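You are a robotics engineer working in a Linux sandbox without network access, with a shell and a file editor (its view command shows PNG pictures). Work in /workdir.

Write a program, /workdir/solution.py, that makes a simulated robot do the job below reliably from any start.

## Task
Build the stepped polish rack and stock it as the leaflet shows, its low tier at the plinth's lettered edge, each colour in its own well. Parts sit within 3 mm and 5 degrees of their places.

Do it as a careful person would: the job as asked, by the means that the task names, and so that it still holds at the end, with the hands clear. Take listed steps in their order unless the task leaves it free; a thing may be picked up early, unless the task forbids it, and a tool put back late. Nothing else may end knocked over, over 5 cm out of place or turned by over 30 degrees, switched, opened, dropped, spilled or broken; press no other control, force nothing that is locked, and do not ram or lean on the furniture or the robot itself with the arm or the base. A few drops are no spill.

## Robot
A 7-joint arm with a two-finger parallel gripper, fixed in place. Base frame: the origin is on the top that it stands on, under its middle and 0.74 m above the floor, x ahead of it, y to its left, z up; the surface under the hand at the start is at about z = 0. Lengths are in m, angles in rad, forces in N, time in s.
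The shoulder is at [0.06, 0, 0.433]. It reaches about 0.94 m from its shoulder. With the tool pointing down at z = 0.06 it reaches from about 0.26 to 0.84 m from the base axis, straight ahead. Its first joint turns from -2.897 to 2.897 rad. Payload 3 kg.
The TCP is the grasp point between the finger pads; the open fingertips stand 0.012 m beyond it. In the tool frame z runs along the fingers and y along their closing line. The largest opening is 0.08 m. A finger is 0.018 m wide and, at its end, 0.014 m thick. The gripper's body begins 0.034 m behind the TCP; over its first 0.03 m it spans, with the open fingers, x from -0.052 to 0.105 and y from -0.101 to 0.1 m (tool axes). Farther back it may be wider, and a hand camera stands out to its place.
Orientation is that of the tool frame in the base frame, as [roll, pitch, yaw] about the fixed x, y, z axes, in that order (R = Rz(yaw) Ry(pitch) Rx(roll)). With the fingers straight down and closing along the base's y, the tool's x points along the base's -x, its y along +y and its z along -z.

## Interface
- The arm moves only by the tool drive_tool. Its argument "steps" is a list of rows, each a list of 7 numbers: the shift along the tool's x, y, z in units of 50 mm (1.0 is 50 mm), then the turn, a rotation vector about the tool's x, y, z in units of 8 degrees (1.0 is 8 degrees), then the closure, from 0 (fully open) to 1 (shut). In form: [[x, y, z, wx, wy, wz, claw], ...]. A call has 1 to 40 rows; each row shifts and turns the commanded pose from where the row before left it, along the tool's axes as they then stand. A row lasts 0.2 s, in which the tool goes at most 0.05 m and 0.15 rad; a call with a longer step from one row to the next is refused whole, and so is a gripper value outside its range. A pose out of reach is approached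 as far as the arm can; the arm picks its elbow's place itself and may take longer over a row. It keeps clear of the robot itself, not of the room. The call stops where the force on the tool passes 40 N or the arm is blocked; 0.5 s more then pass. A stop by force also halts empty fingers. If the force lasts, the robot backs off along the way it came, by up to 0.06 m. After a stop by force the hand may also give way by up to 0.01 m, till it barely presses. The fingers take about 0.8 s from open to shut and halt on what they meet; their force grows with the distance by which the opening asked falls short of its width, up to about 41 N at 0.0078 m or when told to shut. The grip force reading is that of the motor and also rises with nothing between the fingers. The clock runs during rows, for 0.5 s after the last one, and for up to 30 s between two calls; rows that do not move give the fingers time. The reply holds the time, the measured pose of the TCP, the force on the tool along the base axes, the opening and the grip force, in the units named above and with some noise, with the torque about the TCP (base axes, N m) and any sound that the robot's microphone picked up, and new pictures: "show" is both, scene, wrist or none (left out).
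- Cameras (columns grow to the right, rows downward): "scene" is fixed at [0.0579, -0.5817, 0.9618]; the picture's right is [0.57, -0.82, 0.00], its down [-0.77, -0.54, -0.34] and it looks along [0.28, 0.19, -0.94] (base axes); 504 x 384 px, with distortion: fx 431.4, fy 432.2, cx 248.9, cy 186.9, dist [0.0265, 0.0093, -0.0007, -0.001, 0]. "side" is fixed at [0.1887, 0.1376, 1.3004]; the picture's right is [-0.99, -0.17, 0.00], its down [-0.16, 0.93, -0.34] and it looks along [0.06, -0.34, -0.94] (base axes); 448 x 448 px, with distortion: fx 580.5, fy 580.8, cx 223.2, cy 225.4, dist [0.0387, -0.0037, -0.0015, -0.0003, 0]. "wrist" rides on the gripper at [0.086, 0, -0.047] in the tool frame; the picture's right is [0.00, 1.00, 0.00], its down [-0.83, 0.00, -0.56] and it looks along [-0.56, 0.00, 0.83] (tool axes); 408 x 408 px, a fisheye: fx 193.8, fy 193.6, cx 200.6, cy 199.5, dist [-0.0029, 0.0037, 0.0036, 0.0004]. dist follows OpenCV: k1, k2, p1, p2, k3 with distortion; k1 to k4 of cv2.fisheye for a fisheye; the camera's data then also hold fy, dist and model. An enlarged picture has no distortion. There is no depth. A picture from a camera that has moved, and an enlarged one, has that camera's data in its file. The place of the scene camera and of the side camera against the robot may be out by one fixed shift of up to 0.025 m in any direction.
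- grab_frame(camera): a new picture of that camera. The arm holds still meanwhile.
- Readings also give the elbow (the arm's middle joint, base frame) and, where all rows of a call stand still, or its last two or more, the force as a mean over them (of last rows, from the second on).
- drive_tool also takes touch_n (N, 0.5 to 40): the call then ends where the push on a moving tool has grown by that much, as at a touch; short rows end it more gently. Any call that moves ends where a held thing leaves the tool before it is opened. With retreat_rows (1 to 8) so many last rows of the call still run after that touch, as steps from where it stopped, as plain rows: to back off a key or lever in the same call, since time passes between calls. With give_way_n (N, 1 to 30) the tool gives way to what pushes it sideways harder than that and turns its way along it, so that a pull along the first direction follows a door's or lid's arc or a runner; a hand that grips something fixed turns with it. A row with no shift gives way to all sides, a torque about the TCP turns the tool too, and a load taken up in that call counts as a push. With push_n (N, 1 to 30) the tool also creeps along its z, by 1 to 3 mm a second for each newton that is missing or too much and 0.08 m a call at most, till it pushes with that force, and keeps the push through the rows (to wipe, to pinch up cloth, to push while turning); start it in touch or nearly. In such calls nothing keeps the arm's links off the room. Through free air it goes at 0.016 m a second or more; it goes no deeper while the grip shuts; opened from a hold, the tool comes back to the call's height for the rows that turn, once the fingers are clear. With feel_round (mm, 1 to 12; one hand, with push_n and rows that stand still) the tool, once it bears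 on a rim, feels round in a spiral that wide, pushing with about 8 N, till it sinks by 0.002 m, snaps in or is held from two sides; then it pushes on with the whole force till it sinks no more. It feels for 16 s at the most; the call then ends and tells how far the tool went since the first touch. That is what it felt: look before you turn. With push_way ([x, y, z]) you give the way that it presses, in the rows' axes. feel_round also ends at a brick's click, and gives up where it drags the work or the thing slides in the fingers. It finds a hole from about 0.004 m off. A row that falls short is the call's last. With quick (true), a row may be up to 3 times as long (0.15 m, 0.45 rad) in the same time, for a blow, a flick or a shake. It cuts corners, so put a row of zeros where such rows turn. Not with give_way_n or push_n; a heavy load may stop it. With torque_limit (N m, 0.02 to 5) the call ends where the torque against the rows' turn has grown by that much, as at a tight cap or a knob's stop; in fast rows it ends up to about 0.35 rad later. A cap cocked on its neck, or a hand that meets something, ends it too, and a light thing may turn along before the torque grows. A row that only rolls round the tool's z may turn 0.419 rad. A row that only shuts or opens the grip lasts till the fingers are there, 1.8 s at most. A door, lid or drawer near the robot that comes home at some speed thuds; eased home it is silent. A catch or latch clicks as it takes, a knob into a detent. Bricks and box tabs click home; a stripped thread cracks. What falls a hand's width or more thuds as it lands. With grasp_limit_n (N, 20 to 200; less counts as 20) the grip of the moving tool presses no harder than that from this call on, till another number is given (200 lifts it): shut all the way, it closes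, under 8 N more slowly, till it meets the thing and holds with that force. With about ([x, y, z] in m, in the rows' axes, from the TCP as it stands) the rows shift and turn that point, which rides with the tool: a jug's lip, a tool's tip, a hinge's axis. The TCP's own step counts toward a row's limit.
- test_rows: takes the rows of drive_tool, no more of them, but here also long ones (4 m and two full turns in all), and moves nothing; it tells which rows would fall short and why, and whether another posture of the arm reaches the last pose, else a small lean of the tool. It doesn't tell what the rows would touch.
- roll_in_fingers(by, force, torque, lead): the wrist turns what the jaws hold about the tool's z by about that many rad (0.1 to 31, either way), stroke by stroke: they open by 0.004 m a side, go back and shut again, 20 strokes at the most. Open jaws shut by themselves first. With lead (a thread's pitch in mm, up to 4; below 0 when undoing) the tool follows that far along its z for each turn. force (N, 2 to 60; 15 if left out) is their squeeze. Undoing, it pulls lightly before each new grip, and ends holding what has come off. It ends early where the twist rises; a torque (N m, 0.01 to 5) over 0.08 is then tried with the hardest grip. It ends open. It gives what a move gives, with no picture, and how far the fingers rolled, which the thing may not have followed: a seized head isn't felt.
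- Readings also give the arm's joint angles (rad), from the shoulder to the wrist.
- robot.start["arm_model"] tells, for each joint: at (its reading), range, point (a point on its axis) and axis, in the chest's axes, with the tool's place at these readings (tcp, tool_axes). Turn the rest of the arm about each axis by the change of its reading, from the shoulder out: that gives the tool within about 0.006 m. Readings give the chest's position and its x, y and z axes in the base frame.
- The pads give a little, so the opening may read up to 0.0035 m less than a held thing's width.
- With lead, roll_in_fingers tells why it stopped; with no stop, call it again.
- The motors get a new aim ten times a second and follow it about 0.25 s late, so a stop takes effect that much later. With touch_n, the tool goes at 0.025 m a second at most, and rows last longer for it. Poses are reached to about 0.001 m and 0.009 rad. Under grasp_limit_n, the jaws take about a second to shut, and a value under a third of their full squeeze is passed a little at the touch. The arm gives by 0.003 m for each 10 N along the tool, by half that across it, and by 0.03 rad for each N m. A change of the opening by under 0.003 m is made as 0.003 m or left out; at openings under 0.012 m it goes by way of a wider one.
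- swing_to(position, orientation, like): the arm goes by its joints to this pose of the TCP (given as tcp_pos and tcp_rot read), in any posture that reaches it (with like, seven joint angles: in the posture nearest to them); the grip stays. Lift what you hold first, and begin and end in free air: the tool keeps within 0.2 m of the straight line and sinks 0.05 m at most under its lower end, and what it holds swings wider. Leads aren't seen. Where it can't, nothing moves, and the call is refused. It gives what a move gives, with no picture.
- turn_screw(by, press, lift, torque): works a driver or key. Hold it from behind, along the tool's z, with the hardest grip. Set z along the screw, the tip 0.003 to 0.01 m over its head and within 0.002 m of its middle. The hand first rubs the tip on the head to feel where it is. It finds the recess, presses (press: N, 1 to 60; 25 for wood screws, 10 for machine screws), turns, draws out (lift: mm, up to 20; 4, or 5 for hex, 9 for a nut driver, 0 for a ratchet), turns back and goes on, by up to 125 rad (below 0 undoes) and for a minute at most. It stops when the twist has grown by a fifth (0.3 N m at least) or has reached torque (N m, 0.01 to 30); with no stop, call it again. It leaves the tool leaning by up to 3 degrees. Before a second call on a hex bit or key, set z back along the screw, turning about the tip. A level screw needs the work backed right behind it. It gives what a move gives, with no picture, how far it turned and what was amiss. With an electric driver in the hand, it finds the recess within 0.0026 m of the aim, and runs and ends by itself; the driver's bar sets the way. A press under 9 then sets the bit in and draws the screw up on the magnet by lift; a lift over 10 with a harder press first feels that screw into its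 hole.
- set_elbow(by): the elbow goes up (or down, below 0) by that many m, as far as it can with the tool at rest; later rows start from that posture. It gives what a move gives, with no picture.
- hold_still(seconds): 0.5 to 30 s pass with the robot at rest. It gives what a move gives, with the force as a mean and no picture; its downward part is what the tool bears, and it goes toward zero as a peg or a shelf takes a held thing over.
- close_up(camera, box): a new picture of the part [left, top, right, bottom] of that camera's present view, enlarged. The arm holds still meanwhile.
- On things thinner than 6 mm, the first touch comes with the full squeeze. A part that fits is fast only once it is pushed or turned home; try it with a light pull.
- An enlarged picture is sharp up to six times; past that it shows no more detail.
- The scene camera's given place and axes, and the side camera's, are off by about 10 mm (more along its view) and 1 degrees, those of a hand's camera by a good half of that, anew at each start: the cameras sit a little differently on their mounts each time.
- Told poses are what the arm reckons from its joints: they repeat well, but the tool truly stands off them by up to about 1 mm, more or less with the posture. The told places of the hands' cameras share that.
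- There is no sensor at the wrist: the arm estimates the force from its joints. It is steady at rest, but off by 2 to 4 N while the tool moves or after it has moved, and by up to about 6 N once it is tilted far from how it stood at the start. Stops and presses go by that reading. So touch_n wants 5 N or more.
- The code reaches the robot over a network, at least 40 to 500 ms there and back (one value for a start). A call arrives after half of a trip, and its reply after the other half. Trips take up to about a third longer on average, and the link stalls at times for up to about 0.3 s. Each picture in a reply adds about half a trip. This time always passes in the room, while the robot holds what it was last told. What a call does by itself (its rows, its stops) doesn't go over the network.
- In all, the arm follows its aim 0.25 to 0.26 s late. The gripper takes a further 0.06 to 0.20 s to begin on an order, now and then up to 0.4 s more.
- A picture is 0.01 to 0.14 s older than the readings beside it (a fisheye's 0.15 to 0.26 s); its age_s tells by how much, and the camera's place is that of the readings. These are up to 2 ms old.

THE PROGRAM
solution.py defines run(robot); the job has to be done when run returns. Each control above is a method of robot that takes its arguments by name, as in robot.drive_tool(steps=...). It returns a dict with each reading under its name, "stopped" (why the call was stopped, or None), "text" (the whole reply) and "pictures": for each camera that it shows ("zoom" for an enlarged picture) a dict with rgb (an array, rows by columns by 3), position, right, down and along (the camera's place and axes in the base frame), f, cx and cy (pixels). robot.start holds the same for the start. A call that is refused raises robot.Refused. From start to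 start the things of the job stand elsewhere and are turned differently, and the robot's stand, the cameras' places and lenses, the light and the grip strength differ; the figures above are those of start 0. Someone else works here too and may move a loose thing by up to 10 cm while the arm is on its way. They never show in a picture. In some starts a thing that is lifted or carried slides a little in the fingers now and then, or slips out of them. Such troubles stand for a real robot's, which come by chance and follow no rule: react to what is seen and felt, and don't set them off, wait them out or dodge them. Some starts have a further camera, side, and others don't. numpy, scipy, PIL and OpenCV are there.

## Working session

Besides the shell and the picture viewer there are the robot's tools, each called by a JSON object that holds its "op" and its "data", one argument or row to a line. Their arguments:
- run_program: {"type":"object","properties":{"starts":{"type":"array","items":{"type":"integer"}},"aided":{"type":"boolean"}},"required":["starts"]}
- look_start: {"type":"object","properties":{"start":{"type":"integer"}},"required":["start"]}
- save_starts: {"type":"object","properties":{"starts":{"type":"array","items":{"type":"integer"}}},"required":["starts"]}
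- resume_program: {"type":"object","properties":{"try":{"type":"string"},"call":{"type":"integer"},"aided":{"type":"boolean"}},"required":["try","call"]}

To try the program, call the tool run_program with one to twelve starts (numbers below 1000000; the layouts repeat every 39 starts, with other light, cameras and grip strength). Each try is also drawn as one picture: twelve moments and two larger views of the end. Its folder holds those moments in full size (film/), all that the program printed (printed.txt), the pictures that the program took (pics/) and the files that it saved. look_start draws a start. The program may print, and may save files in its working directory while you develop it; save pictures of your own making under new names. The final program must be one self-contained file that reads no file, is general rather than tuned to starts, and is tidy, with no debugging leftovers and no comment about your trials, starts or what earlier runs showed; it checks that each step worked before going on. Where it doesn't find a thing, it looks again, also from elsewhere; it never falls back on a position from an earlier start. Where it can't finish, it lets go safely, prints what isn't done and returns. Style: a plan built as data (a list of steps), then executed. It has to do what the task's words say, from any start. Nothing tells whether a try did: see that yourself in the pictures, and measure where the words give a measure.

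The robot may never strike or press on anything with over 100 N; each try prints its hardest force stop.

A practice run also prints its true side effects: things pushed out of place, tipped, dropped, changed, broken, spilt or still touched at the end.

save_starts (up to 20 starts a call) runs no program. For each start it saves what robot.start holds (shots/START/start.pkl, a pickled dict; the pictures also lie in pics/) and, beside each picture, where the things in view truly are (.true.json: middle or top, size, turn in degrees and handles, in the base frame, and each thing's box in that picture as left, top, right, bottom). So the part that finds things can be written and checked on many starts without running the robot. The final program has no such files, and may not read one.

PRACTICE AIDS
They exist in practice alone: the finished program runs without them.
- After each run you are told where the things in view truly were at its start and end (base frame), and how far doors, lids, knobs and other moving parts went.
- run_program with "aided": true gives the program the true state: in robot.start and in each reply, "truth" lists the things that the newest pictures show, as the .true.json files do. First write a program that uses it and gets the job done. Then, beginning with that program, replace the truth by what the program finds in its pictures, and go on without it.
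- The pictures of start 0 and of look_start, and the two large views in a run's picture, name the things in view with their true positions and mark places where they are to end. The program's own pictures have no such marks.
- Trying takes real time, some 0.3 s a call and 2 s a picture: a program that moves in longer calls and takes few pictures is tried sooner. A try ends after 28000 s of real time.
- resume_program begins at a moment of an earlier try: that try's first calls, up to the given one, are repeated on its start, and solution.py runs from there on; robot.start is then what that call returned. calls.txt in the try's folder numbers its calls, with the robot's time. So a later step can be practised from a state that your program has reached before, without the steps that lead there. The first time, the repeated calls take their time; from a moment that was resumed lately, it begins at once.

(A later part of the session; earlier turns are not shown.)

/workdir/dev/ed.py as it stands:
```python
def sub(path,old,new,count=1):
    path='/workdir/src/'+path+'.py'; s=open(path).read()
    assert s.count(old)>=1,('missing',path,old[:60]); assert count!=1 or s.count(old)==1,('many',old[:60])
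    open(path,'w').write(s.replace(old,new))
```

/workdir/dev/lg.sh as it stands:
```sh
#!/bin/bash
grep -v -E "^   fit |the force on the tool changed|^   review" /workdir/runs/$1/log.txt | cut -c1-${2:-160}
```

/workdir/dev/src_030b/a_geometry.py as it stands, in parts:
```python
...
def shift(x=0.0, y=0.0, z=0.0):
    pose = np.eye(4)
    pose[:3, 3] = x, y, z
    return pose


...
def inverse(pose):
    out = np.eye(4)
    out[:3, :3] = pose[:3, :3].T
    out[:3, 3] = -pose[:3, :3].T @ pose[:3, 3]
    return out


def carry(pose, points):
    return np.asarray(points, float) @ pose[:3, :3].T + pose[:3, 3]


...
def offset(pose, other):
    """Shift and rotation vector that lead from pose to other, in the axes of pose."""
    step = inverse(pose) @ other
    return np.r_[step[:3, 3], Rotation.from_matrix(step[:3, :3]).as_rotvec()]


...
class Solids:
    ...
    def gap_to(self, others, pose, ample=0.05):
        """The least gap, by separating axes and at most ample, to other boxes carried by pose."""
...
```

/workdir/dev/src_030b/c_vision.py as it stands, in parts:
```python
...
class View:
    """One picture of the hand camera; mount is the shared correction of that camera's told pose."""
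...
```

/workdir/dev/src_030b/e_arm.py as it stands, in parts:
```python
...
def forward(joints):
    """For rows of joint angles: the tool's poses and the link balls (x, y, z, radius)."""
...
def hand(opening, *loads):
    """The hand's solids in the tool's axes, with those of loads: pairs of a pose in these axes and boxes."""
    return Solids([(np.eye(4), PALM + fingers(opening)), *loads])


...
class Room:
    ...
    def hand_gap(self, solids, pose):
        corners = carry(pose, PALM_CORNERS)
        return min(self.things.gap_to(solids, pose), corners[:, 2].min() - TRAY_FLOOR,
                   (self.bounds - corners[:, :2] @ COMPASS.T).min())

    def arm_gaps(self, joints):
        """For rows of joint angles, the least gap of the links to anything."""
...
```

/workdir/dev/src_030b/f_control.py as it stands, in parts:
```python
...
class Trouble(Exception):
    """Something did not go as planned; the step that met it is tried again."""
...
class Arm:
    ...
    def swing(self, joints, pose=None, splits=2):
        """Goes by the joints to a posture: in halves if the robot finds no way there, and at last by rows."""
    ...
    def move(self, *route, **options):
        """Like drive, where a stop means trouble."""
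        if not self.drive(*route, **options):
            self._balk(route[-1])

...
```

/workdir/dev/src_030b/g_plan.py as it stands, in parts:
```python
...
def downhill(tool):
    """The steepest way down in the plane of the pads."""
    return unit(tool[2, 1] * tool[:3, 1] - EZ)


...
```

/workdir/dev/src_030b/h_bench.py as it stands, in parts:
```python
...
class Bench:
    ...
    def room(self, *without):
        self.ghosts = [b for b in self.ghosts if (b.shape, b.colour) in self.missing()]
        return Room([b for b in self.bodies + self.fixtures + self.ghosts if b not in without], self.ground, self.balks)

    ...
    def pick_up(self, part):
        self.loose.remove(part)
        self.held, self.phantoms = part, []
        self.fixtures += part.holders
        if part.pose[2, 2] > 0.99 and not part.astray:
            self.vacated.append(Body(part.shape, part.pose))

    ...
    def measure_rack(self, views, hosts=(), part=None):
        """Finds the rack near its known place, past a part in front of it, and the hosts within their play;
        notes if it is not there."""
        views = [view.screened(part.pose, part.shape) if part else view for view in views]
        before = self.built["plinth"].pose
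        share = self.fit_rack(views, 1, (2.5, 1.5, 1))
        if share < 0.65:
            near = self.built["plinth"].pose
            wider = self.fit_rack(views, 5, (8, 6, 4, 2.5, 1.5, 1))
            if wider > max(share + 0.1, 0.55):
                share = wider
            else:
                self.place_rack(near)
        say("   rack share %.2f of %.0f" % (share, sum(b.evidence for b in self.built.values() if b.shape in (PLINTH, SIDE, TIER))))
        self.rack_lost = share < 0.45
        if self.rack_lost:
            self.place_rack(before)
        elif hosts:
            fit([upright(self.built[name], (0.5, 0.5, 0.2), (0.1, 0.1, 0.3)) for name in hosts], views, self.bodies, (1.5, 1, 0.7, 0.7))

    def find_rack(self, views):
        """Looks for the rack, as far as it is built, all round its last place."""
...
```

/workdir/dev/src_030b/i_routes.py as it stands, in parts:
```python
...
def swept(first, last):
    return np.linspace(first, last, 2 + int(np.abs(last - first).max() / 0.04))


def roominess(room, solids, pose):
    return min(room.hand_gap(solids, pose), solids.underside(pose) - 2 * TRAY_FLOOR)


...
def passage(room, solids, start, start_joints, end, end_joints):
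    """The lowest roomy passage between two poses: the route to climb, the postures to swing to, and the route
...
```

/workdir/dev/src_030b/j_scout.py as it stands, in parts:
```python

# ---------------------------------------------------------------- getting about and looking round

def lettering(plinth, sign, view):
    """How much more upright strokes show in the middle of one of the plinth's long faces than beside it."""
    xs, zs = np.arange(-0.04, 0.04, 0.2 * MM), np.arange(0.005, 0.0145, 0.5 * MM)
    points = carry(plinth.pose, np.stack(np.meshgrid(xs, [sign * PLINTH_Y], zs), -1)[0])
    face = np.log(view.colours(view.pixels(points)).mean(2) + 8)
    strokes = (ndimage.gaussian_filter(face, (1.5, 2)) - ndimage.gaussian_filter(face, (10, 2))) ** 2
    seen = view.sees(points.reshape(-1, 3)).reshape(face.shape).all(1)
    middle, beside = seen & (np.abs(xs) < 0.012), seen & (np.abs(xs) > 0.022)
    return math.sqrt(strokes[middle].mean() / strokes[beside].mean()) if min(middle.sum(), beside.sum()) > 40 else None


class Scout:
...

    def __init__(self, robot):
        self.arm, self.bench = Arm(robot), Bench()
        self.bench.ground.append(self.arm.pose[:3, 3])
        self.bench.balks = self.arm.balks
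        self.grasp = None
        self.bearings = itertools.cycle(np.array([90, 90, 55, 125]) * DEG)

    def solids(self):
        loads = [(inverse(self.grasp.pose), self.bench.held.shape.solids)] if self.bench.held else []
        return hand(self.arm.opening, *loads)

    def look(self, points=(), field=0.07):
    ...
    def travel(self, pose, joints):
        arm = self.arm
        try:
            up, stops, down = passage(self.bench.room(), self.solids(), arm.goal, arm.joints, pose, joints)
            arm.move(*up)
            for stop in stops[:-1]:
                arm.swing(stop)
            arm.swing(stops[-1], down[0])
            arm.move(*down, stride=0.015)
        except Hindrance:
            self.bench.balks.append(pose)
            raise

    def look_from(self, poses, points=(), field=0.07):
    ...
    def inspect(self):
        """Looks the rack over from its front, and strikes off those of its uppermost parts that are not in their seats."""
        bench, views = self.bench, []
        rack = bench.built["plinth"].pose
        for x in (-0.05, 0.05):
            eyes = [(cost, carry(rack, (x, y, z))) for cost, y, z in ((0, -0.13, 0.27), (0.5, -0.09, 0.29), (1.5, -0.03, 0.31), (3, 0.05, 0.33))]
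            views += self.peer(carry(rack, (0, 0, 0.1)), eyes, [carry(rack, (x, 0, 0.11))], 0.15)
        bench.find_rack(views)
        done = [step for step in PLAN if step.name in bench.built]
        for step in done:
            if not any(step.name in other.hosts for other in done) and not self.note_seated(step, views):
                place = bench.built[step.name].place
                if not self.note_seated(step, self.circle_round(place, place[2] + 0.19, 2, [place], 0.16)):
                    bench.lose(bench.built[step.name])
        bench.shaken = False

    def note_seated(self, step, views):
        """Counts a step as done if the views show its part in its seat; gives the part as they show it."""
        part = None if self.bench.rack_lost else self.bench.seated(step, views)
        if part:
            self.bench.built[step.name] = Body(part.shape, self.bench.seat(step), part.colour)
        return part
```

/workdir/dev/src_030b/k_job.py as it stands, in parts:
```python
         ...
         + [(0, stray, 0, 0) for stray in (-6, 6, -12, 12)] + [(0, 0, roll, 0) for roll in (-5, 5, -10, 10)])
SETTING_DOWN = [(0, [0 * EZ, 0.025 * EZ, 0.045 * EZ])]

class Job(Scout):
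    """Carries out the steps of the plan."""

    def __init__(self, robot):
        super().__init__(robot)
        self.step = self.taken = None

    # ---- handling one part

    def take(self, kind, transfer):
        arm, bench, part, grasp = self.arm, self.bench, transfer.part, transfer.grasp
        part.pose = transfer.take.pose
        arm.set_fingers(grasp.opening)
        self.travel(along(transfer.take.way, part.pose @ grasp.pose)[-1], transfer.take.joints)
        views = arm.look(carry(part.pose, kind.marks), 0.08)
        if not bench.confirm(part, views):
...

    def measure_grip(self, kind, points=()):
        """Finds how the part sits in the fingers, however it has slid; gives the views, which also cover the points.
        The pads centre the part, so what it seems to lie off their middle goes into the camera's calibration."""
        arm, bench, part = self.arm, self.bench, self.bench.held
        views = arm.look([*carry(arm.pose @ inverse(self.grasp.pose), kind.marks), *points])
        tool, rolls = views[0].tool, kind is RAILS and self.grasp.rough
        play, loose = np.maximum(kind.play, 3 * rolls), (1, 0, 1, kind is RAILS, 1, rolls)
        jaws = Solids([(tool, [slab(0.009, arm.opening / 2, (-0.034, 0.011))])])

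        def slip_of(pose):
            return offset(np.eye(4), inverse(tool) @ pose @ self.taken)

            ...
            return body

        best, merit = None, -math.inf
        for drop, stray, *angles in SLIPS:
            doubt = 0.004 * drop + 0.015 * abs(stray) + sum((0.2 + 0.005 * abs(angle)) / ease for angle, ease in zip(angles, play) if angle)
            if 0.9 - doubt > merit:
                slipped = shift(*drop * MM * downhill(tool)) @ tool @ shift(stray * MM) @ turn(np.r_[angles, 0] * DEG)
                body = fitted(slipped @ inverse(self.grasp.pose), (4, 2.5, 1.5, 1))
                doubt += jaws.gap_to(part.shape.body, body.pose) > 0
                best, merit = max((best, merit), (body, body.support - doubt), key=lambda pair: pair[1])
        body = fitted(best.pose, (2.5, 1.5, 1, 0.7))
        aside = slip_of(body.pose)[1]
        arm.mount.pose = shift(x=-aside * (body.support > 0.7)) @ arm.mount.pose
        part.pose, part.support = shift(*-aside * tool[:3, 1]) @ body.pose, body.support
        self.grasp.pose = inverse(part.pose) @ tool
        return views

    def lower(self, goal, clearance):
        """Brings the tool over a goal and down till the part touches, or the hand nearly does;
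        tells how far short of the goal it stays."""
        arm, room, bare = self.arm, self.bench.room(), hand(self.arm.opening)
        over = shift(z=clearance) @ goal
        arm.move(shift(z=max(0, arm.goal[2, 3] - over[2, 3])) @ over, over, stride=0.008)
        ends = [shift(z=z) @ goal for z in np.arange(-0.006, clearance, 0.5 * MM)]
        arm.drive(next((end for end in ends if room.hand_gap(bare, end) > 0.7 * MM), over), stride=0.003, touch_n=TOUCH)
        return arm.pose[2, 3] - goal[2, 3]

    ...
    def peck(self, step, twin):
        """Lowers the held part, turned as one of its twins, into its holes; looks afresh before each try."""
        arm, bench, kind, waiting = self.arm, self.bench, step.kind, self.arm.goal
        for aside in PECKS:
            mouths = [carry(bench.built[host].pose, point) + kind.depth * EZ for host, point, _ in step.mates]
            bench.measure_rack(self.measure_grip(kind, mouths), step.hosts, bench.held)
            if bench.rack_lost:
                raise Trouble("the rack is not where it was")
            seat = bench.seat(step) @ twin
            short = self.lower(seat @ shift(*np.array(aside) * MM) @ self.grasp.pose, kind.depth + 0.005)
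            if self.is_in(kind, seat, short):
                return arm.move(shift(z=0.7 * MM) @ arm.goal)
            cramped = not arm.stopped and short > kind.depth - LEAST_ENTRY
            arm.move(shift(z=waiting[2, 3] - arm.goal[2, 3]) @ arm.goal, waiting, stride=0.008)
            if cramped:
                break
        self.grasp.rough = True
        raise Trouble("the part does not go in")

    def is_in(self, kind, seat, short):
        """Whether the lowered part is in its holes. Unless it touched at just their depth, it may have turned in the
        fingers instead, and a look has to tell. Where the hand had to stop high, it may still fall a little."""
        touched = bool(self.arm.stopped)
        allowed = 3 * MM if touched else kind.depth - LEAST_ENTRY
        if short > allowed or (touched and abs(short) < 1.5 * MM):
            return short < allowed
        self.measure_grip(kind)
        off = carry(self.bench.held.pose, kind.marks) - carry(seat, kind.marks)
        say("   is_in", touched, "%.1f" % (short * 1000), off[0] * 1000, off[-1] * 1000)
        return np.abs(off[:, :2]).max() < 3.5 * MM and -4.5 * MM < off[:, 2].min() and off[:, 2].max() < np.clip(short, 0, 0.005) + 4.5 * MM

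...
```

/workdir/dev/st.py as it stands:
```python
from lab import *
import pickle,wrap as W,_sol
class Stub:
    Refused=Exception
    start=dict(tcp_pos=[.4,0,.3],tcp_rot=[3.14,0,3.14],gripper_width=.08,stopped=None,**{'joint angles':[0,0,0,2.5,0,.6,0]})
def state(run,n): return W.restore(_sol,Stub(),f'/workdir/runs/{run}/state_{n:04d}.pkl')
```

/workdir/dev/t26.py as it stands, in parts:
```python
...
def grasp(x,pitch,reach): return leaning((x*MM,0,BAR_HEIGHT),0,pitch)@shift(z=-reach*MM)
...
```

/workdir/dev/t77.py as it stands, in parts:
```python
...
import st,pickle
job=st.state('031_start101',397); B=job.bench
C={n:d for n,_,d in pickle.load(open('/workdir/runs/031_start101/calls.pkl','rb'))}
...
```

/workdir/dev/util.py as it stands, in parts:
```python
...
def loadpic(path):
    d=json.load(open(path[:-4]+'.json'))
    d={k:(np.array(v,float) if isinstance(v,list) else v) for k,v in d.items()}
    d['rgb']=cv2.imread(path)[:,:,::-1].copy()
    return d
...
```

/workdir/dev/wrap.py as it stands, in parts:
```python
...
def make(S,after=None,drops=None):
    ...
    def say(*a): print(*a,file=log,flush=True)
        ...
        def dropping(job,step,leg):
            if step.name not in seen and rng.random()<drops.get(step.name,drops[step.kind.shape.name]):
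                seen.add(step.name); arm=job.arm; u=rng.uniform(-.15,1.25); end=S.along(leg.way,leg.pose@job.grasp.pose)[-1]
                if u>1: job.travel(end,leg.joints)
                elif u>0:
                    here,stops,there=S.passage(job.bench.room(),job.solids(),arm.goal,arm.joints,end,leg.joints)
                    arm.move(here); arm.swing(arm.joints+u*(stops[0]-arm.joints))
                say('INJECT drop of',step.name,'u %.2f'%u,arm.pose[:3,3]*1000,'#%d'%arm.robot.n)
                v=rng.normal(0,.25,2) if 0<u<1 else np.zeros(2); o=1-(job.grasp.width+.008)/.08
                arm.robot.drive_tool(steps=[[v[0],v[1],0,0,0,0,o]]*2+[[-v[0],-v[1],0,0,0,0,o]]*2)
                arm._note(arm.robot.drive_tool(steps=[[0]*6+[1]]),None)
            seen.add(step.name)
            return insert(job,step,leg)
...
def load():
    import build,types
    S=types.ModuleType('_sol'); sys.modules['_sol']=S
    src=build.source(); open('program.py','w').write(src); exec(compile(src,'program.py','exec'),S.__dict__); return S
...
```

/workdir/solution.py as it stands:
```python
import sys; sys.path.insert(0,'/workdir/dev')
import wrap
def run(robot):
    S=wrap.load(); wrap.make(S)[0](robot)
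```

```bash
cd /workdir && cat dev/ed.py dev/res.py; sed -n 1,60p dev/t11.py; grep -n "def gap_to" -A22 src/b_shapes* src/a_geo* | head -70
```

```text
def sub(path,old,new,count=1):
    path='/workdir/src/'+path+'.py'; s=open(path).read()
    assert s.count(old)>=1,('missing',path,old[:60]); assert count!=1 or s.count(old)==1,('many',old[:60])
    open(path,'w').write(s.replace(old,new))
"""writes a solution.py that goes on from the nearest of some saved states: res.py RUN:N ... [steps=k] [drop=p]"""
import sys
opt=dict(a.split('=') for a in sys.argv[1:] if '=' in a); k=int(opt.get('steps',99)); p=float(opt.get('drop',0))
paths=['/workdir/runs/%s/state_%04d.pkl'%(a.split(':')[0],int(a.split(':')[1])) for a in sys.argv[1:] if ':' in a]
open('/workdir/solution.py','w').write(f'''import sys,pickle; sys.path.insert(0,'/workdir/dev')
import wrap, numpy as np
def run(robot):
    S=wrap.load()
    path=min({paths},key=lambda p:np.linalg.norm(pickle.load(open(p,'rb'))['goal'][:3,3]-robot.start['tcp_pos']))
    def go(r):
        job=wrap.restore(S,r,path)
        for step in [s for s in S.PLAN if s.name not in job.bench.built][:{k}]: job.perform(step)
    wrap.make(S,go,{dict(side=p,tier=p,rail=p,bottle=p) if p else None})[0](robot)
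''')
from lab import *
import time
def bench_for(s):
    B=Bench(); T=true_bodies(s); pl=[b for b in T if b.shape is PLINTH][0]
    B.built['plinth']=pl; B.loose=[b for b in T if b is not pl]
    cols=iter("red orange yellow green teal blue purple pink black".split())
    for b in B.loose:
        if b.shape is BOTTLE: b.colour=next(cols)
    bt=[b for b in B.loose if b.shape is BOTTLE]; S=lambda:Solids([(b.pose,b.shape.solids) for b in B.bodies])
    for c in cols:
        for d in sorted(itertools.product(np.arange(-.12,.13,.02),repeat=2),key=lambda d:np.hypot(*d)):
            p=shift(*np.mean([b.pose[:3,3] for b in bt],0)+(*d,0))
            if S().gap_to(BOTTLE.body,p)>.028 and np.linalg.norm((p[:3,3]-SHOULDER)[:2])>.35: B.loose.append(Body(BOTTLE,p,c)); break
    rot=s in (10,21,28,30)
    r=[b for b in T if b.shape is RAIL]; far=max(r,key=lambda b:b.place[0])
    B.loose.append(Body(LEAFLET,(level(.49,.21,.004,-45*DEG) if rot else level(.505,far.place[1]+.08,.004,-90*DEG))@LEAFLET.rests[0]))
    d=unit((pl.place-SHOULDER)*(1,1,0)); pl.pose=shift(*d*float(os.environ.get('PUSH',0))*MM)@pl.pose
    B.ground+=[p for b in T for p in carry(b.pose,b.shape.corners)]
    return B
class Fake(Job):
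    def __init__(j,B,verbose):
        j.bench=B; j.out=[]; j.verbose=verbose; j.moved=[]; j.grasp=None
        class A: pass
        j.arm=A(); j.arm.joints=np.array([-.3,-.3,0,2.68,0,.76,0]); j.arm.goal=forward(j.arm.joints)[0][0]; j.arm.opening=.08; j.arm.holding=None
    def go(j,pose,joints):
        room,so=j.bench.room(),j.solids()
        try: r=passage(room,so,j.arm.goal,j.arm.joints,pose,joints)
        except Hindrance:
            j.bench.balks.append(pose); j.out.append('HIND')
            if os.environ.get('DUMP'): import pickle; pickle.dump((room,so,j.arm.goal,j.arm.joints,pose,joints),open(os.environ['DUMP'],'wb')); os._exit(0)
            raise
        first=[q for p,q in rises(room,so,j.arm.goal,j.arm.joints) if gap(p[-1],r[0][-1])[0]<1e-6][0]; st=[first]+r[1]; c=room.gap_along(np.vstack([swept(a,b) for a,b in zip(st,st[1:])]),so)
        j.arm.goal,j.arm.joints=pose,joints
        return '%d%s'%(c*1000,'p'*(len(r[1])-1)),c
    def take(j,kind,tr):
        j.arm.opening=tr.grasp.opening; j.c1=j.go(along(tr.take.way,tr.take.pose@tr.grasp.pose)[-1],tr.take.joints); j.tr=tr
        j.bench.pick_up(tr.part); j.grasp=replace(tr.grasp.settled); j.arm.opening=tr.grasp.width
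    def lay(j,leg,name):
        tr=j.tr; g=j.grasp; c2=j.go(along(leg.way,leg.pose@g.pose)[-1],leg.joints)
        hg=[j.bench.room().hand_gap(hand(g.opening),l.pose@g.pose)*1000 for l in (tr.take,leg)]
        if j.verbose or tr.cost>5 or min(hg)<2 or min(j.c1[1],c2[1])<.010 or name[0]=='R':
            j.out.append('%s:%.1f+%.1f+%.1f/w%d,%d°/%d,%d/%s,%s'%(name+('[%.0f,%.1f]'%(g.pose[0,3]*1000,g.pose[2,3]*1000-34.5) if g.width<.005 else ''),g.cost,tr.take.cost,tr.put.cost,g.width*1000,round(math.degrees(math.acos(min(1,-g.pose[2,2])))),*hg,j.c1[0],c2[0]))
        p=j.bench.held; j.bench.held=None; p.pose=leg.pose; return p
    def set_down(j,kind,leg): p=j.lay(leg,'R'); j.bench.loose.append(p); p.astray=True; p.pose=at_rest(kind,leg.pose)
    def insert(j,step,leg):
        p=j.lay(leg,step.name[:3] if step.kind is not RAILS else 'r'+step.name[12])
        if step.kind is TIERS:
            j.bench.held=p; g=j.arm.goal
            def drive(pose,**k): j.out.append('DRAW%.0f'%(gap(pose,j.arm.goal)[0]*1000)); j.arm.goal=pose
            j.arm.drive=drive; j.draw_outward(); j.arm.goal=g; j.bench.held=None; p.pose=j.bench.seat(step)
        j.bench.built[step.name]=p
def simulate(s,verbose=False,B=None,steps=PLAN):
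    B=B or bench_for(s); t0=time.time(); j=Fake(B,verbose); j.search=lambda sort:None
    for step in steps:
        parts=[b for b in B.loose if (b.shape,b.colour)==step.sort]
        if not parts: continue
        try:
            for _ in range(6):
                try: j.attempt(step)
                except Hindrance: pass
src/a_geometry.py:99:    def gap_to_balls(self, balls):
src/a_geometry.py-100-        """For each row of balls, the least gap to any box."""
src/a_geometry.py-101-        local = np.einsum("mij,nkmi->nkmj", self.frames[:, :3, :3], balls[:, :, None, :3] - self.frames[:, :3, 3])
src/a_geometry.py-102-        beyond = np.abs(local) - self.halves
src/a_geometry.py-103-        gaps = np.linalg.norm(np.maximum(beyond, 0), axis=3) + np.minimum(beyond.max(3), 0)
src/a_geometry.py-104-        return (gaps - balls[:, :, None, 3]).min((1, 2), initial=1.0)
src/a_geometry.py-105-
src/a_geometry.py:106:    def gap_to(self, others, pose, ample=0.05):
src/a_geometry.py-107-        """The least gap, by separating axes and at most ample, to other boxes carried by pose."""
src/a_geometry.py-108-        theirs = pose @ others.frames
src/a_geometry.py-109-        apart = theirs[None, :, :3, 3] - self.frames[:, None, :3, 3]
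src/a_geometry.py-110-        beyond = np.abs(np.einsum("mij,mni->mnj", self.frames[:, :3, :3], apart)) - self.halves[:, None]
src/a_geometry.py-111-        mine, other = np.nonzero(beyond.max(2) - np.linalg.norm(others.halves, axis=1) < ample)
src/a_geometry.py-112-        a, b = self.frames[mine, :3, :3].transpose(0, 2, 1), theirs[other, :3, :3].transpose(0, 2, 1)
src/a_geometry.py-113-        axes = unit(np.concatenate([a, b, np.cross(a[:, :, None], b[:, None]).reshape(-1, 9, 3)], 1))
src/a_geometry.py-114-        extent = (np.abs(axes @ a.transpose(0, 2, 1)) @ self.halves[mine, :, None]
src/a_geometry.py-115-                  + np.abs(axes @ b.transpose(0, 2, 1)) @ others.halves[other, :, None])[..., 0]
src/a_geometry.py-116-        gaps = np.where(dot(axes, axes) > 0.5, np.abs(dot(axes, apart[mine, other, None])) - extent, -1.0)
src/a_geometry.py-117-        return gaps.max(1).min(initial=ample)
```

```bash
cd /workdir && cp -r src dev/src_031 && cd dev && python3 - <<'E'
from ed import sub
import re
k=open('/workdir/src/k_job.py').read()
a=k.index('    def measure_grip'); b=k.index('    def lower(')
grip=k[a:b]; k=k[:a]+k[b:]
a=k.index('SLIPS = '); b=k.index('SETTING_DOWN = ')
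slips=k[a:b]; k=k[:a]+k[b:]
a=k.index('    def __init__(self, robot):'); b=k.index('    # ---- handling one part')
k=k[:a]+k[b:]
k=k.replace('self.measure_grip(kind, mouths)','self.measure_grip(mouths)').replace('self.measure_grip(kind)','self.measure_grip()')
open('/workdir/src/k_job.py','w').write(k)
grip=grip.replace('def measure_grip(self, kind, points=())','def measure_grip(self, points=())').replace('arm, bench, part = self.arm, self.bench, self.bench.held','arm, bench, part, kind = self.arm, self.bench, self.bench.held, self.step.kind')
grip=grip.replace('''                doubt += jaws.gap_to(part.shape.body, body.pose) > 0
''','''                doubt += (jaws.gap_to(part.shape.body, body.pose) > 0) + 2 * max(0, 0.55 - body.support)
''')
sub('j_scout','''looking round

def lettering''','''looking round

LONGEST_SLIDE = 0.022
'''+slips+'''

def lettering''')
sub('j_scout','''        self.grasp = None
        self.bearings''','''        self.step = self.grasp = self.taken = None
        self.bearings''')
sub('j_scout','''    def solids(self):
        loads = [(inverse(self.grasp.pose), self.bench.held.shape.solids)] if self.bench.held else []
        return hand(self.arm.opening, *loads)
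''','''    def solids(self, slide=0.0):
        """The hand with the part that it holds, and with that part again as it would hang after a slide."""
        held, tool = self.bench.held, self.arm.goal
        if not held:
            return hand(self.arm.opening)
        pose = inverse(self.grasp.pose)
        drop = min(slide, 0.012 - carry(pose, held.shape.corners)[:, 2].min()) * downhill(tool) @ tool[:3, :3]
        return hand(self.arm.opening, (pose, held.shape.solids), *[(shift(*drop) @ pose, held.shape.solids)] * (slide > 0))
''')
sub('j_scout','''        arm = self.arm
        try:
            up, stops, down = passage(self.bench.room(), self.solids(), arm.goal, arm.joints, pose, joints)
            arm.move(*up)
            for stop in stops[:-1]:
                arm.swing(stop)
            arm.swing(stops[-1], down[0])
            arm.move(*down, stride=0.015)
        except Hindrance:
            self.bench.balks.append(pose)
            raise
''','''        arm, room = self.arm, self.bench.room()
        try:
            up, stops, down = passage(room, self.solids(), arm.goal, arm.joints, pose, joints)
            arm.move(*up)
            for stop in stops[:-1]:
                self.mind_load(room, stop)
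                arm.swing(stop)
            self.mind_load(room, stops[-1], down)
            arm.swing(stops[-1], down[0])
            arm.move(*down, stride=0.015)
        except Hindrance:
            self.bench.balks.append(pose)
            raise

    def mind_load(self, room, joints, onward=()):
        """If a held part that had slid would hit something on the way to a posture and onward, goes as far as is safe
        and makes sure of the grip."""
        passed, sagging = swept(self.arm.joints, joints), self.solids(LONGEST_SLIDE)
        poses = [*forward(passed)[0], *onward] if self.bench.held else []
        narrows = [k for k, pose in enumerate(poses) if k and roominess(room, sagging, pose) < 2 * MM]
        if narrows:
            say("   narrows", narrows, len(passed), len(poses))
            if narrows[0] > 1:
                self.arm.swing(passed[:narrows[0]][-1])
            before = min(roominess(room, self.solids(), poses[k]) for k in narrows)
            self.measure_grip()
            if min(roominess(room, self.solids(), poses[k]) for k in narrows) < min(3 * MM, before - 1.5 * MM):
                raise Trouble("the part has slid in the fingers")

'''+grip.rstrip('\n')+'\n')
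sub('k_job','''        arm, bench, kind, waiting = self.arm, self.bench, step.kind, self.arm.goal
''','''        arm, bench, kind, waiting, planned = self.arm, self.bench, step.kind, self.arm.goal, self.grasp.pose
''')
sub('k_job','''                raise Trouble("the rack is not where it was")
            seat''','''                raise Trouble("the rack is not where it was")
            if bench.shaken or bench.held.support < 0.4:
                self.grasp.rough = True
                raise Trouble("the part or its seat does not look right")
            if gap(planned, self.grasp.pose)[1] > 12 * DEG:
                raise Trouble("the part has turned in the fingers")
            seat''')
sub('h_bench','''        notes if it is not there."""''','''        notes if it is not there, or if a tier seems to be off its pins."""''')
sub('h_bench','''views, self.bodies, (1.5, 1, 0.7, 0.7))
''','''views, self.bodies, (1.5, 1, 0.7, 0.7))
            self.shaken |= any(self.built[name].support < 0.35 for name in hosts if name in TIER_NAMES)
''')
sub('j_scout','''        done = [step for step in PLAN if step.name in bench.built]
        for step in done:
            if not any(step.name in other.hosts for other in done) and not self.note_seated(step, views):
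''','''        for step in (step for step in PLAN[::-1] if step.name in bench.built):
            if not any(step.name in other.hosts for other in PLAN if other.name in bench.built) and not self.note_seated(step, views):
''')
E
sed -i 's/arm.move(here); arm.swing/arm.move(*here); arm.swing/' wrap.py; sed -n '/def measure_grip/,/return views/p' ../src/j_scout.py; grep -E "grip slid" ../runs/0{27,28,29,30,31}*/log.txt | awk '$NF<0.6' | grep -v 101 | cut -c1-170 | head -40
```

```text
    def measure_grip(self, points=()):
        """Finds how the part sits in the fingers, however it has slid; gives the views, which also cover the points.
        The pads centre the part, so what it seems to lie off their middle goes into the camera's calibration."""
        arm, bench, part, kind = self.arm, self.bench, self.bench.held, self.step.kind
        views = arm.look([*carry(arm.pose @ inverse(self.grasp.pose), kind.marks), *points])
        tool, rolls = views[0].tool, kind is RAILS and self.grasp.rough
        play, loose = np.maximum(kind.play, 3 * rolls), (1, 0, 1, kind is RAILS, 1, rolls)
        jaws = Solids([(tool, [slab(0.009, arm.opening / 2, (-0.034, 0.011))])])

        def slip_of(pose):
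            return offset(np.eye(4), inverse(tool) @ pose @ self.taken)

        def fitted(pose, reaches):
            body = Body(part.shape if rolls else part.shape.close, tool @ nudge(slip_of(pose) * loose) @ inverse(self.taken))
            fit([Freedom([body], tool, spread((2, 0.7, 2.5), play))], views, bench.bodies, reaches)
            return body

        best, merit = None, -math.inf
        for drop, stray, *angles in SLIPS:
            doubt = 0.004 * drop + 0.015 * abs(stray) + sum((0.2 + 0.005 * abs(angle)) / ease for angle, ease in zip(angles, play) if angle)
            if 0.9 - doubt > merit:
                slipped = shift(*drop * MM * downhill(tool)) @ tool @ shift(stray * MM) @ turn(np.r_[angles, 0] * DEG)
                body = fitted(slipped @ inverse(self.grasp.pose), (4, 2.5, 1.5, 1))
                doubt += (jaws.gap_to(part.shape.body, body.pose) > 0) + 2 * max(0, 0.55 - body.support)
                best, merit = max((best, merit), (body, body.support - doubt), key=lambda pair: pair[1])
        body = fitted(best.pose, (2.5, 1.5, 1, 0.7))
        aside = slip_of(body.pose)[1]
        arm.mount.pose = shift(x=-aside * (body.support > 0.7)) @ arm.mount.pose
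        part.pose, part.support = shift(*-aside * tool[:3, 1]) @ body.pose, body.support
        self.grasp.pose = inverse(part.pose) @ tool
        return viewsgrep: ../runs/029*/log.txt: No such file or directory
```

```bash
cd /workdir && cat > dev/t80.py <<'E'
from t11 import *
import st,pickle
job=st.state('031_start101',397); B=job.bench
part=[b for b in B.loose if b.colour=='yellow'][0]; B.pick_up(part)
g=BOTTLES.grasps[1]; job.grasp=replace(g); job.taken=g.pose; job.step=[s for s in PLAN if s.colour=='yellow'][0]; job.arm.opening=.0139
V=[View(loadpic(f'/workdir/runs/031_start101/pics/{n}.png'),.0139,job.arm.mount) for n in ('450_wrist','451_zoom','452_zoom')]
job.arm.look=lambda *a:V; job.arm.pose=V[0].tool
job.measure_grip()
print(offset(g.pose,job.grasp.pose)*1000,part.support,(inverse(B.built['plinth'].pose)@part.pose)[:3,3]*1000, part.lean/DEG)
B.measure_rack(V,job.step.hosts,part); print(B.shaken,B.rack_lost)
E
cd dev && OMP_NUM_THREADS=1 python3 t80.py
```

```text
[  -0.48    0.33  -13.91   24.95 -260.77    4.69] 0.7005347593582888 [ 45.83 -67.88  83.54] 14.774117388713238
True False
```

```bash
cd /workdir && python3 dev/res.py 031_start101:397 steps=2
```

```text
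(no output)
```

{"op": "resume_program", "data": {
  "try": "031_start101",
  "call": 397,
  "aided": true
}}

```text
start 101: the program ran to its end; ended at 825 s after 110 calls; force stops 0; side effects: none; picture: runs/032_start101/film.png
truly, at the start (base frame, m): rack plinth middle [0.32, -0.12, 0.01], turned 157.0 degrees; stepped side middle [0.384, 0.153, 0.066], turned 175.0 degrees; stepped side middle [0.433, 0.149, 0.066], turned 175.0 degrees; rack tier middle [0.182, 0.17, 0.016], turned -95.0 degrees; guard rail middle [0.38, -0.38, 0.026], turned -90.0 degrees; gel polish middle [0.091, -0.368, 0.034], turned 94.0 degrees; gel polish middle [0.323, -0.446, 0.042], turned -90.0 degrees; gel polish middle [0.255, -0.33, 0.042], turned -63.0 degrees; rack tier middle [0.256, 0.164, 0.016], turned -95.0 degrees; guard rail middle [0.415, -0.38, 0.026], turned -90.0 degrees; gel polish middle [0.255, -0.467, 0.042], turned -144.0 degrees; gel polish middle [0.188, -0.31, 0.042], turned -23.0 degrees; gel polish middle [0.34, -0.403, 0.042], turned -176.0 degrees; rack tier middle [0.33, 0.158, 0.016], turned -95.0 degrees; guard rail middle [0.45, -0.38, 0.026], turned -90.0 degrees; gel polish middle [0.265, -0.38, 0.042], turned -90.0 degrees
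truly, at the end (base frame, m): rack plinth middle [0.32, -0.12, 0.01], turned 157.0 degrees; stepped side middle [0.242, -0.087, 0.065], turned 157.0 degrees; stepped side middle [0.398, -0.153, 0.065], turned 157.0 degrees; rack tier middle [0.301, -0.167, 0.119], turned 157.0 degrees; guard rail middle [0.327, -0.106, 0.098], turned 157.0 degrees; gel polish middle [0.382, -0.098, 0.079], turned -107.0 degrees; gel polish middle [0.338, -0.079, 0.079], turned -18.0 degrees; gel polish middle [0.296, -0.06, 0.079], turned -148.0 degrees; rack tier middle [0.34, -0.075, 0.049], turned 157.0 degrees; guard rail middle [0.346, -0.062, 0.063], turned -23.0 degrees; gel polish middle [0.363, -0.142, 0.114], turned -14.0 degrees; gel polish middle [0.188, -0.31, 0.042], turned -23.0 degrees; gel polish middle [0.34, -0.403, 0.042], turned -176.0 degrees; rack tier middle [0.321, -0.12, 0.084], turned 157.0 degrees; guard rail middle [0.308, -0.152, 0.133], turned 157.0 degrees; gel polish middle [0.265, -0.38, 0.042], turned -90.0 degrees
yellow bottle: the part has slid in the fingers
yellow bottle: the part has turned in the fingers
yellow bottle: the part is not where it was
```

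```bash
cd /workdir && dev/lg.sh 032_start101 190 | head -90
```

```text
STEP yellow bottle #0 t=0
  take #0 t=0 bottle yellow [ 255.57 -330.05   42.19] w 15 tool z [ 0.26 -0.   -0.97] at [ 0.  0. 57.] cost 0.4 2.9 [-0.93  0.34 -0.09  2.61  0.71  0.41  0.43]
   #1 TILT of rail at 98: 0
   #1 TILT of rail at 63: 0
   #1 TILT of rail at 133: 0
   #1 off goal by 1.1 mm 0.001 rad [-1.05 -0.4  -0.19] [ 0.14 -0.13 -0.46  2.94  0.65  0.36  1.05]
   confirm [0.01 0.51 0.14] 0.86 0.90
   #11 off goal by 1.0 mm 0.006 rad [-0.96  0.26 -0.17] [-0.99  0.47 -0.02  2.55  0.79  0.34  0.33]
   took w 13.6 F 22.2
   #13 off goal by 1.0 mm 0.005 rad [-0.14 -0.8   0.66] [-0.88  0.17 -0.18  2.66  0.53  0.52  0.56]
   narrows [7, 8] 10 11
   grip slid [  5.14  -0.06 -17.4   -3.05   1.69  -0.53] w 13.6 sup 0.89
PRINT yellow bottle: the part has slid in the fingers
STEP yellow bottle #20 t=684
   narrows [9, 10, 11] 11 12
   #23 off goal by 1.2 mm 0.002 rad [1.16 0.43 0.01] [-0.11  0.02  0.17  2.88  1.76  0.28  0.38]
   #24 off goal by 1.3 mm 0.003 rad [1.25 0.31 0.25] [-0.11  0.02  0.17  2.88  1.76  0.28  0.38]
   grip slid [  3.59  -0.05 -16.23  -3.09  10.76  -0.99] w 13.6 sup 0.86
   #27 TILT of rail at 63: 7
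   #27 off goal by 1.2 mm 0.003 rad [ 1.   -0.21 -0.59] [-0.18  0.09  0.09  2.96  1.82  0.22  0.33]
   #28 TILT of rail at 63: 6
   #28 off goal by 1.4 mm 0.003 rad [ 1.3 -0.1 -0.4] [-0.18  0.09  0.09  2.96  1.82  0.22  0.33]
   grip slid [  -4.1    -0.07  -14.14   -5.78 -241.44   -1.01] w 13.6 sup 0.56
   rack share 0.76 of 799
PRINT yellow bottle: the part has turned in the fingers
STEP yellow bottle #31 t=706
   #33 swing ended off by [ 0.01 -0.09 -0.02 -0.03  0.14  0.07 -0.12]
   #33 swing_to REFUSED it found no way there; nothing moved from [-1.447, 0.288, 1.616, 2.691, 2.016, -0.398, -0.665] to [0.852, 0.024, -0.305, 2.959, -0.048, 0.177, -0.893]
   #33 swing_to REFUSED it found no way there; nothing moved from [-1.447, 0.288, 1.616, 2.691, 2.016, -0.398, -0.665] to [-0.298, 0.156, 0.655, 2.825, 0.984, -0.11, -0.779]
   grip slid [  -7.56   -0.2   -17.33  -13.99 -276.61   -2.57] w 13.6 sup 0.50
   lowered: short 3.7 [0.5, -0.2, -0.3]
STEP yellow bottle #44 t=732
  take #44 t=732 bottle yellow [330.01 157.8   42.46] w 15 tool z [ 0.5  -0.   -0.87] at [ 0.  0. 57.] cost 0.3 1.8 [0.41 0.31 0.03 2.64 0.39 0.69 0.16]
   confirm [-2.21 -1.46 -8.28] 0.29 0.24
PRINT yellow bottle: the part is not where it was
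STEP yellow bottle #50 t=740
STEP yellow bottle #59 t=754
  take #59 t=754 bottle yellow [328.99 150.31  42.28] w 15 tool z [ 0.5  -0.   -0.87] at [ 0.  0. 57.] cost 0.3 1.8 [ 0.48  0.31 -0.04  2.65  0.39  0.7   0.12]
   confirm [-0.24  0.27 -0.12] 0.79 0.80
   took w 14.3 F 21.8
   grip slid [-1.04  0.   -0.82  0.55  0.57  0.31] w 14.3 sup 0.91
   rack share 0.81 of 944
   lowered: short -0.4 [2.2, 1.2, -1.8]
   rack share 0.81 of 844
   seated? yellow bottle [-0.33 -0.04 -0.08  5.53 -1.01  1.34] 0.57 104
STEP green bottle #82 t=790
  take #82 t=790 bottle green [ 256.11 -468.5    42.14] w 15 tool z [ 0. -0. -1.] at [ 0.  0. 57.] cost 0.3 0.3 [-1.18  0.5   0.    2.33 -0.    0.31 -0.12]
   #83 off goal by 1.2 mm 0.002 rad [-0.43  0.88 -0.71] [-0.09 -0.16  0.03  2.85 -0.72  0.79 -0.64]
   confirm [-0.14  1.87  0.41] 0.86 0.86
   took w 14.3 F 22.4
   grip slid [-0.24  0.    0.08 -5.83  6.1   0.26] w 14.3 sup 0.82
   rack share 0.68 of 917
   lowered: short 0.3 [0.5, 0.7, -1.6]
   rack share 0.70 of 760
   seated? green bottle [-0.38  0.04  0.08  7.87  9.15  0.03] 0.68 89
goal errors (50, 90, 99 %) [[0.5160583186223942, 1.0007069766193648, 1.3210115954596002], [2.8018037209984383, 5.061602919477625, 6.247559375531712]]
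real 218 s, cpu 34, rss 204 MB, clock 824, calls 108
```

```bash
cd /workdir && cat > dev/t77.py <<'E'
from t11 import *
import st,pickle
job=st.state('032_start101',20); B=job.bench
C={n:d for n,_,d in pickle.load(open('/workdir/runs/032_start101/calls.pkl','rb'))}
for n in sorted(C):
    d=C[n]
    if 14<=n<=36: print(n,np.array(d['tcp_pos'])*1000,np.degrees(d['tcp_rot']),d['force'],np.array(d['joint angles']))
room=B.room()
g=BOTTLES.grasps[1].pose@shift(.0036,0,-.0162)
so=hand(.0139,(inverse(g),BOTTLE.solids))
for a,b in ((24,27),):
    qa,qb=np.array(C[a]['joint angles']),np.array(C[b]['joint angles'])
    print(a,b)
    for u in np.linspace(0,1,11):
        q=qa+u*(qb-qa); T=forward(q)[0][0]
        print('  %.1f'%u,T[:3,3]*1000,'hand %.1f'%(room.hand_gap(so,T)*1000),'arm %.1f'%(room.arm_gaps(q)[0]*1000), 'foot', (inverse(B.built['plinth'].pose)@T@inverse(g))[:3,3]*1000)
E
cd dev && OMP_NUM_THREADS=1 python3 t77.py; sed -n '20,45p' ../runs/032_start101/calls.txt | tr '\n' ';'
```

```text
14 [ 466.2 -245.5  308.3] [151.49 -16.5   67.72] [-2.0, 2.9, -2.0] [-0.28 -0.1  -0.23  2.62  1.16  0.32  0.44]
15 [379.1  14.2 211.9] [170.8  -25.55  95.68] [-0.3, 1.4, -0.2] [-0.03 -0.13  0.    2.92  1.13  0.51  0.43]
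16 [330.5 -36.6 168.4] [177.22 -19.71  76.26] [1.1, 1.1, -0.2] [-0.05 -0.02 -0.03  2.98  1.34  0.34  0.42]
17 [330.9 -36.2 168.6] [177.1  -19.71  76.49] [0.9, 1.1, -0.2] [-0.05 -0.02 -0.03  2.98  1.34  0.34  0.42]
20 [329.5 -35.8 198.5] [177.1  -19.71  76.38] [0.2, 1.0, -0.6] [-0.75 -0.24  0.67  3.03  1.23  0.51  0.58]
21 [348.8 -38.4 248.7] [177.1  -19.71  76.49] [0.3, 1.5, -0.6] [-0.75 -0.46  0.63  3.01  1.03  0.72  0.78]
22 [455.  306.3 400.1] [141.52 -34.49 121.98] [-0.2, 1.6, -0.1] [ 0.19 -0.28  0.45  2.58  1.61  0.5   0.51]
23 [370.7  -9.7 176.8] [173.49 -22.12  63.71] [0.4, 1.7, -0.3] [-0.11  0.02  0.17  2.88  1.76  0.28  0.38]
24 [370.7  -9.5 176.6] [173.49 -22.17  63.71] [0.5, 1.0, -0.5] [-0.11  0.02  0.17  2.88  1.76  0.28  0.38]
27 [296.1 -58.8 144.5] [179.68 -15.13  52.31] [0.5, 3.7, 0.3] [-0.18  0.09  0.09  2.96  1.82  0.22  0.33]
28 [296.4 -58.6 144.4] [179.68 -15.13  52.31] [-0.1, 3.5, -0.3] [-0.18  0.09  0.09  2.96  1.82  0.22  0.33]
31 [295.6 -59.5 174.2] [179.62 -15.13  52.31] [-0.2, 3.4, -1.5] [-1.68  0.42  1.42  2.82  2.27 -0.23 -0.35]
32 [296.2 -59.4 224.2] [179.68 -15.07  52.31] [0.1, 2.2, -2.5] [-2.    0.52  1.76  2.8   2.43 -0.42 -0.52]
33 [402.7 -36.2 237.3] [165.18   6.07 104.62] [0.2, 1.5, -1.6] [-1.45  0.29  1.62  2.69  2.02 -0.4  -0.67]
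34 [432.3   0.8 203.7] [169.48  13.92 144.79] [0.7, 1.7, -1.9] [-0.88  0.23  1.15  2.76  1.51 -0.26 -0.73]
35 [433.7  64.1 186.6] [ 176.53   13.98 -173.21] [1.5, 1.7, -2.2] [-0.3   0.15  0.66  2.83  0.98 -0.11 -0.77]
36 [331.1 165.6 173.1] [179.79  -1.43 -94.77] [1.5, 1.8, -1.9] [ 0.71  0.02 -0.17  2.96 -0.08  0.18 -0.87]
24 27
  0.0 [370.22  -9.58 176.51] hand 49.5 arm 53.7 foot [ -11.14 -130.26  103.53]
  0.1 [363.4  -15.37 172.7 ] hand 39.9 arm 57.0 foot [  -6.4  -121.37   99.53]
  0.2 [356.41 -20.98 169.02] hand 30.4 arm 60.3 foot [  -1.41 -112.6    95.68]
  0.3 [349.26 -26.42 165.47] hand 21.1 arm 63.6 foot [   3.83 -103.94   91.97]
  0.4 [341.95 -31.67 162.04] hand 12.1 arm 66.8 foot [  9.32 -95.39  88.41]
  0.5 [334.49 -36.74 158.74] hand 4.2 arm 67.6 foot [ 15.04 -86.98  84.99]
  0.6 [326.89 -41.63 155.58] hand -0.9 arm 61.3 foot [ 21.   -78.69  81.73]
  0.7 [319.14 -46.32 152.56] hand -3.6 arm 55.0 foot [ 27.19 -70.55  78.62]
  0.8 [311.27 -50.81 149.67] hand -6.1 arm 48.7 foot [ 33.6  -62.55  75.67]
  0.9 [303.27 -55.11 146.92] hand -7.2 arm 42.5 foot [ 40.23 -54.7   72.88]
  1.0 [295.14 -59.21 144.32] hand 0.3 arm 36.2 foot [ 47.08 -47.    70.25]
20 116.7 s close_up;21 148.2 s drive_tool;22 150.2 s swing_to;23 151.3 s drive_tool;24 152.4 s hold_still;25 152.7 s grab_frame;26 152.9 s close_up;27 153.1 s close_up;28 154.5 s drive_tool;29 156.2 s drive_tool;30 157.6 s drive_tool;31 158.7 s drive_tool;32 160.1 s drive_tool;33 161.2 s drive_tool;34 163.8 s swing_to;35 164.7 s drive_tool;36 165.8 s hold_still;37 166.0 s grab_frame;38 166.2 s close_up;39 166.4 s close_up;40 169.0 s drive_tool;41 171.2 s drive_tool;42 172.1 s drive_tool;43 173.1 s drive_tool;44 174.6 s drive_tool;45 175.4 s drive_tool;
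```

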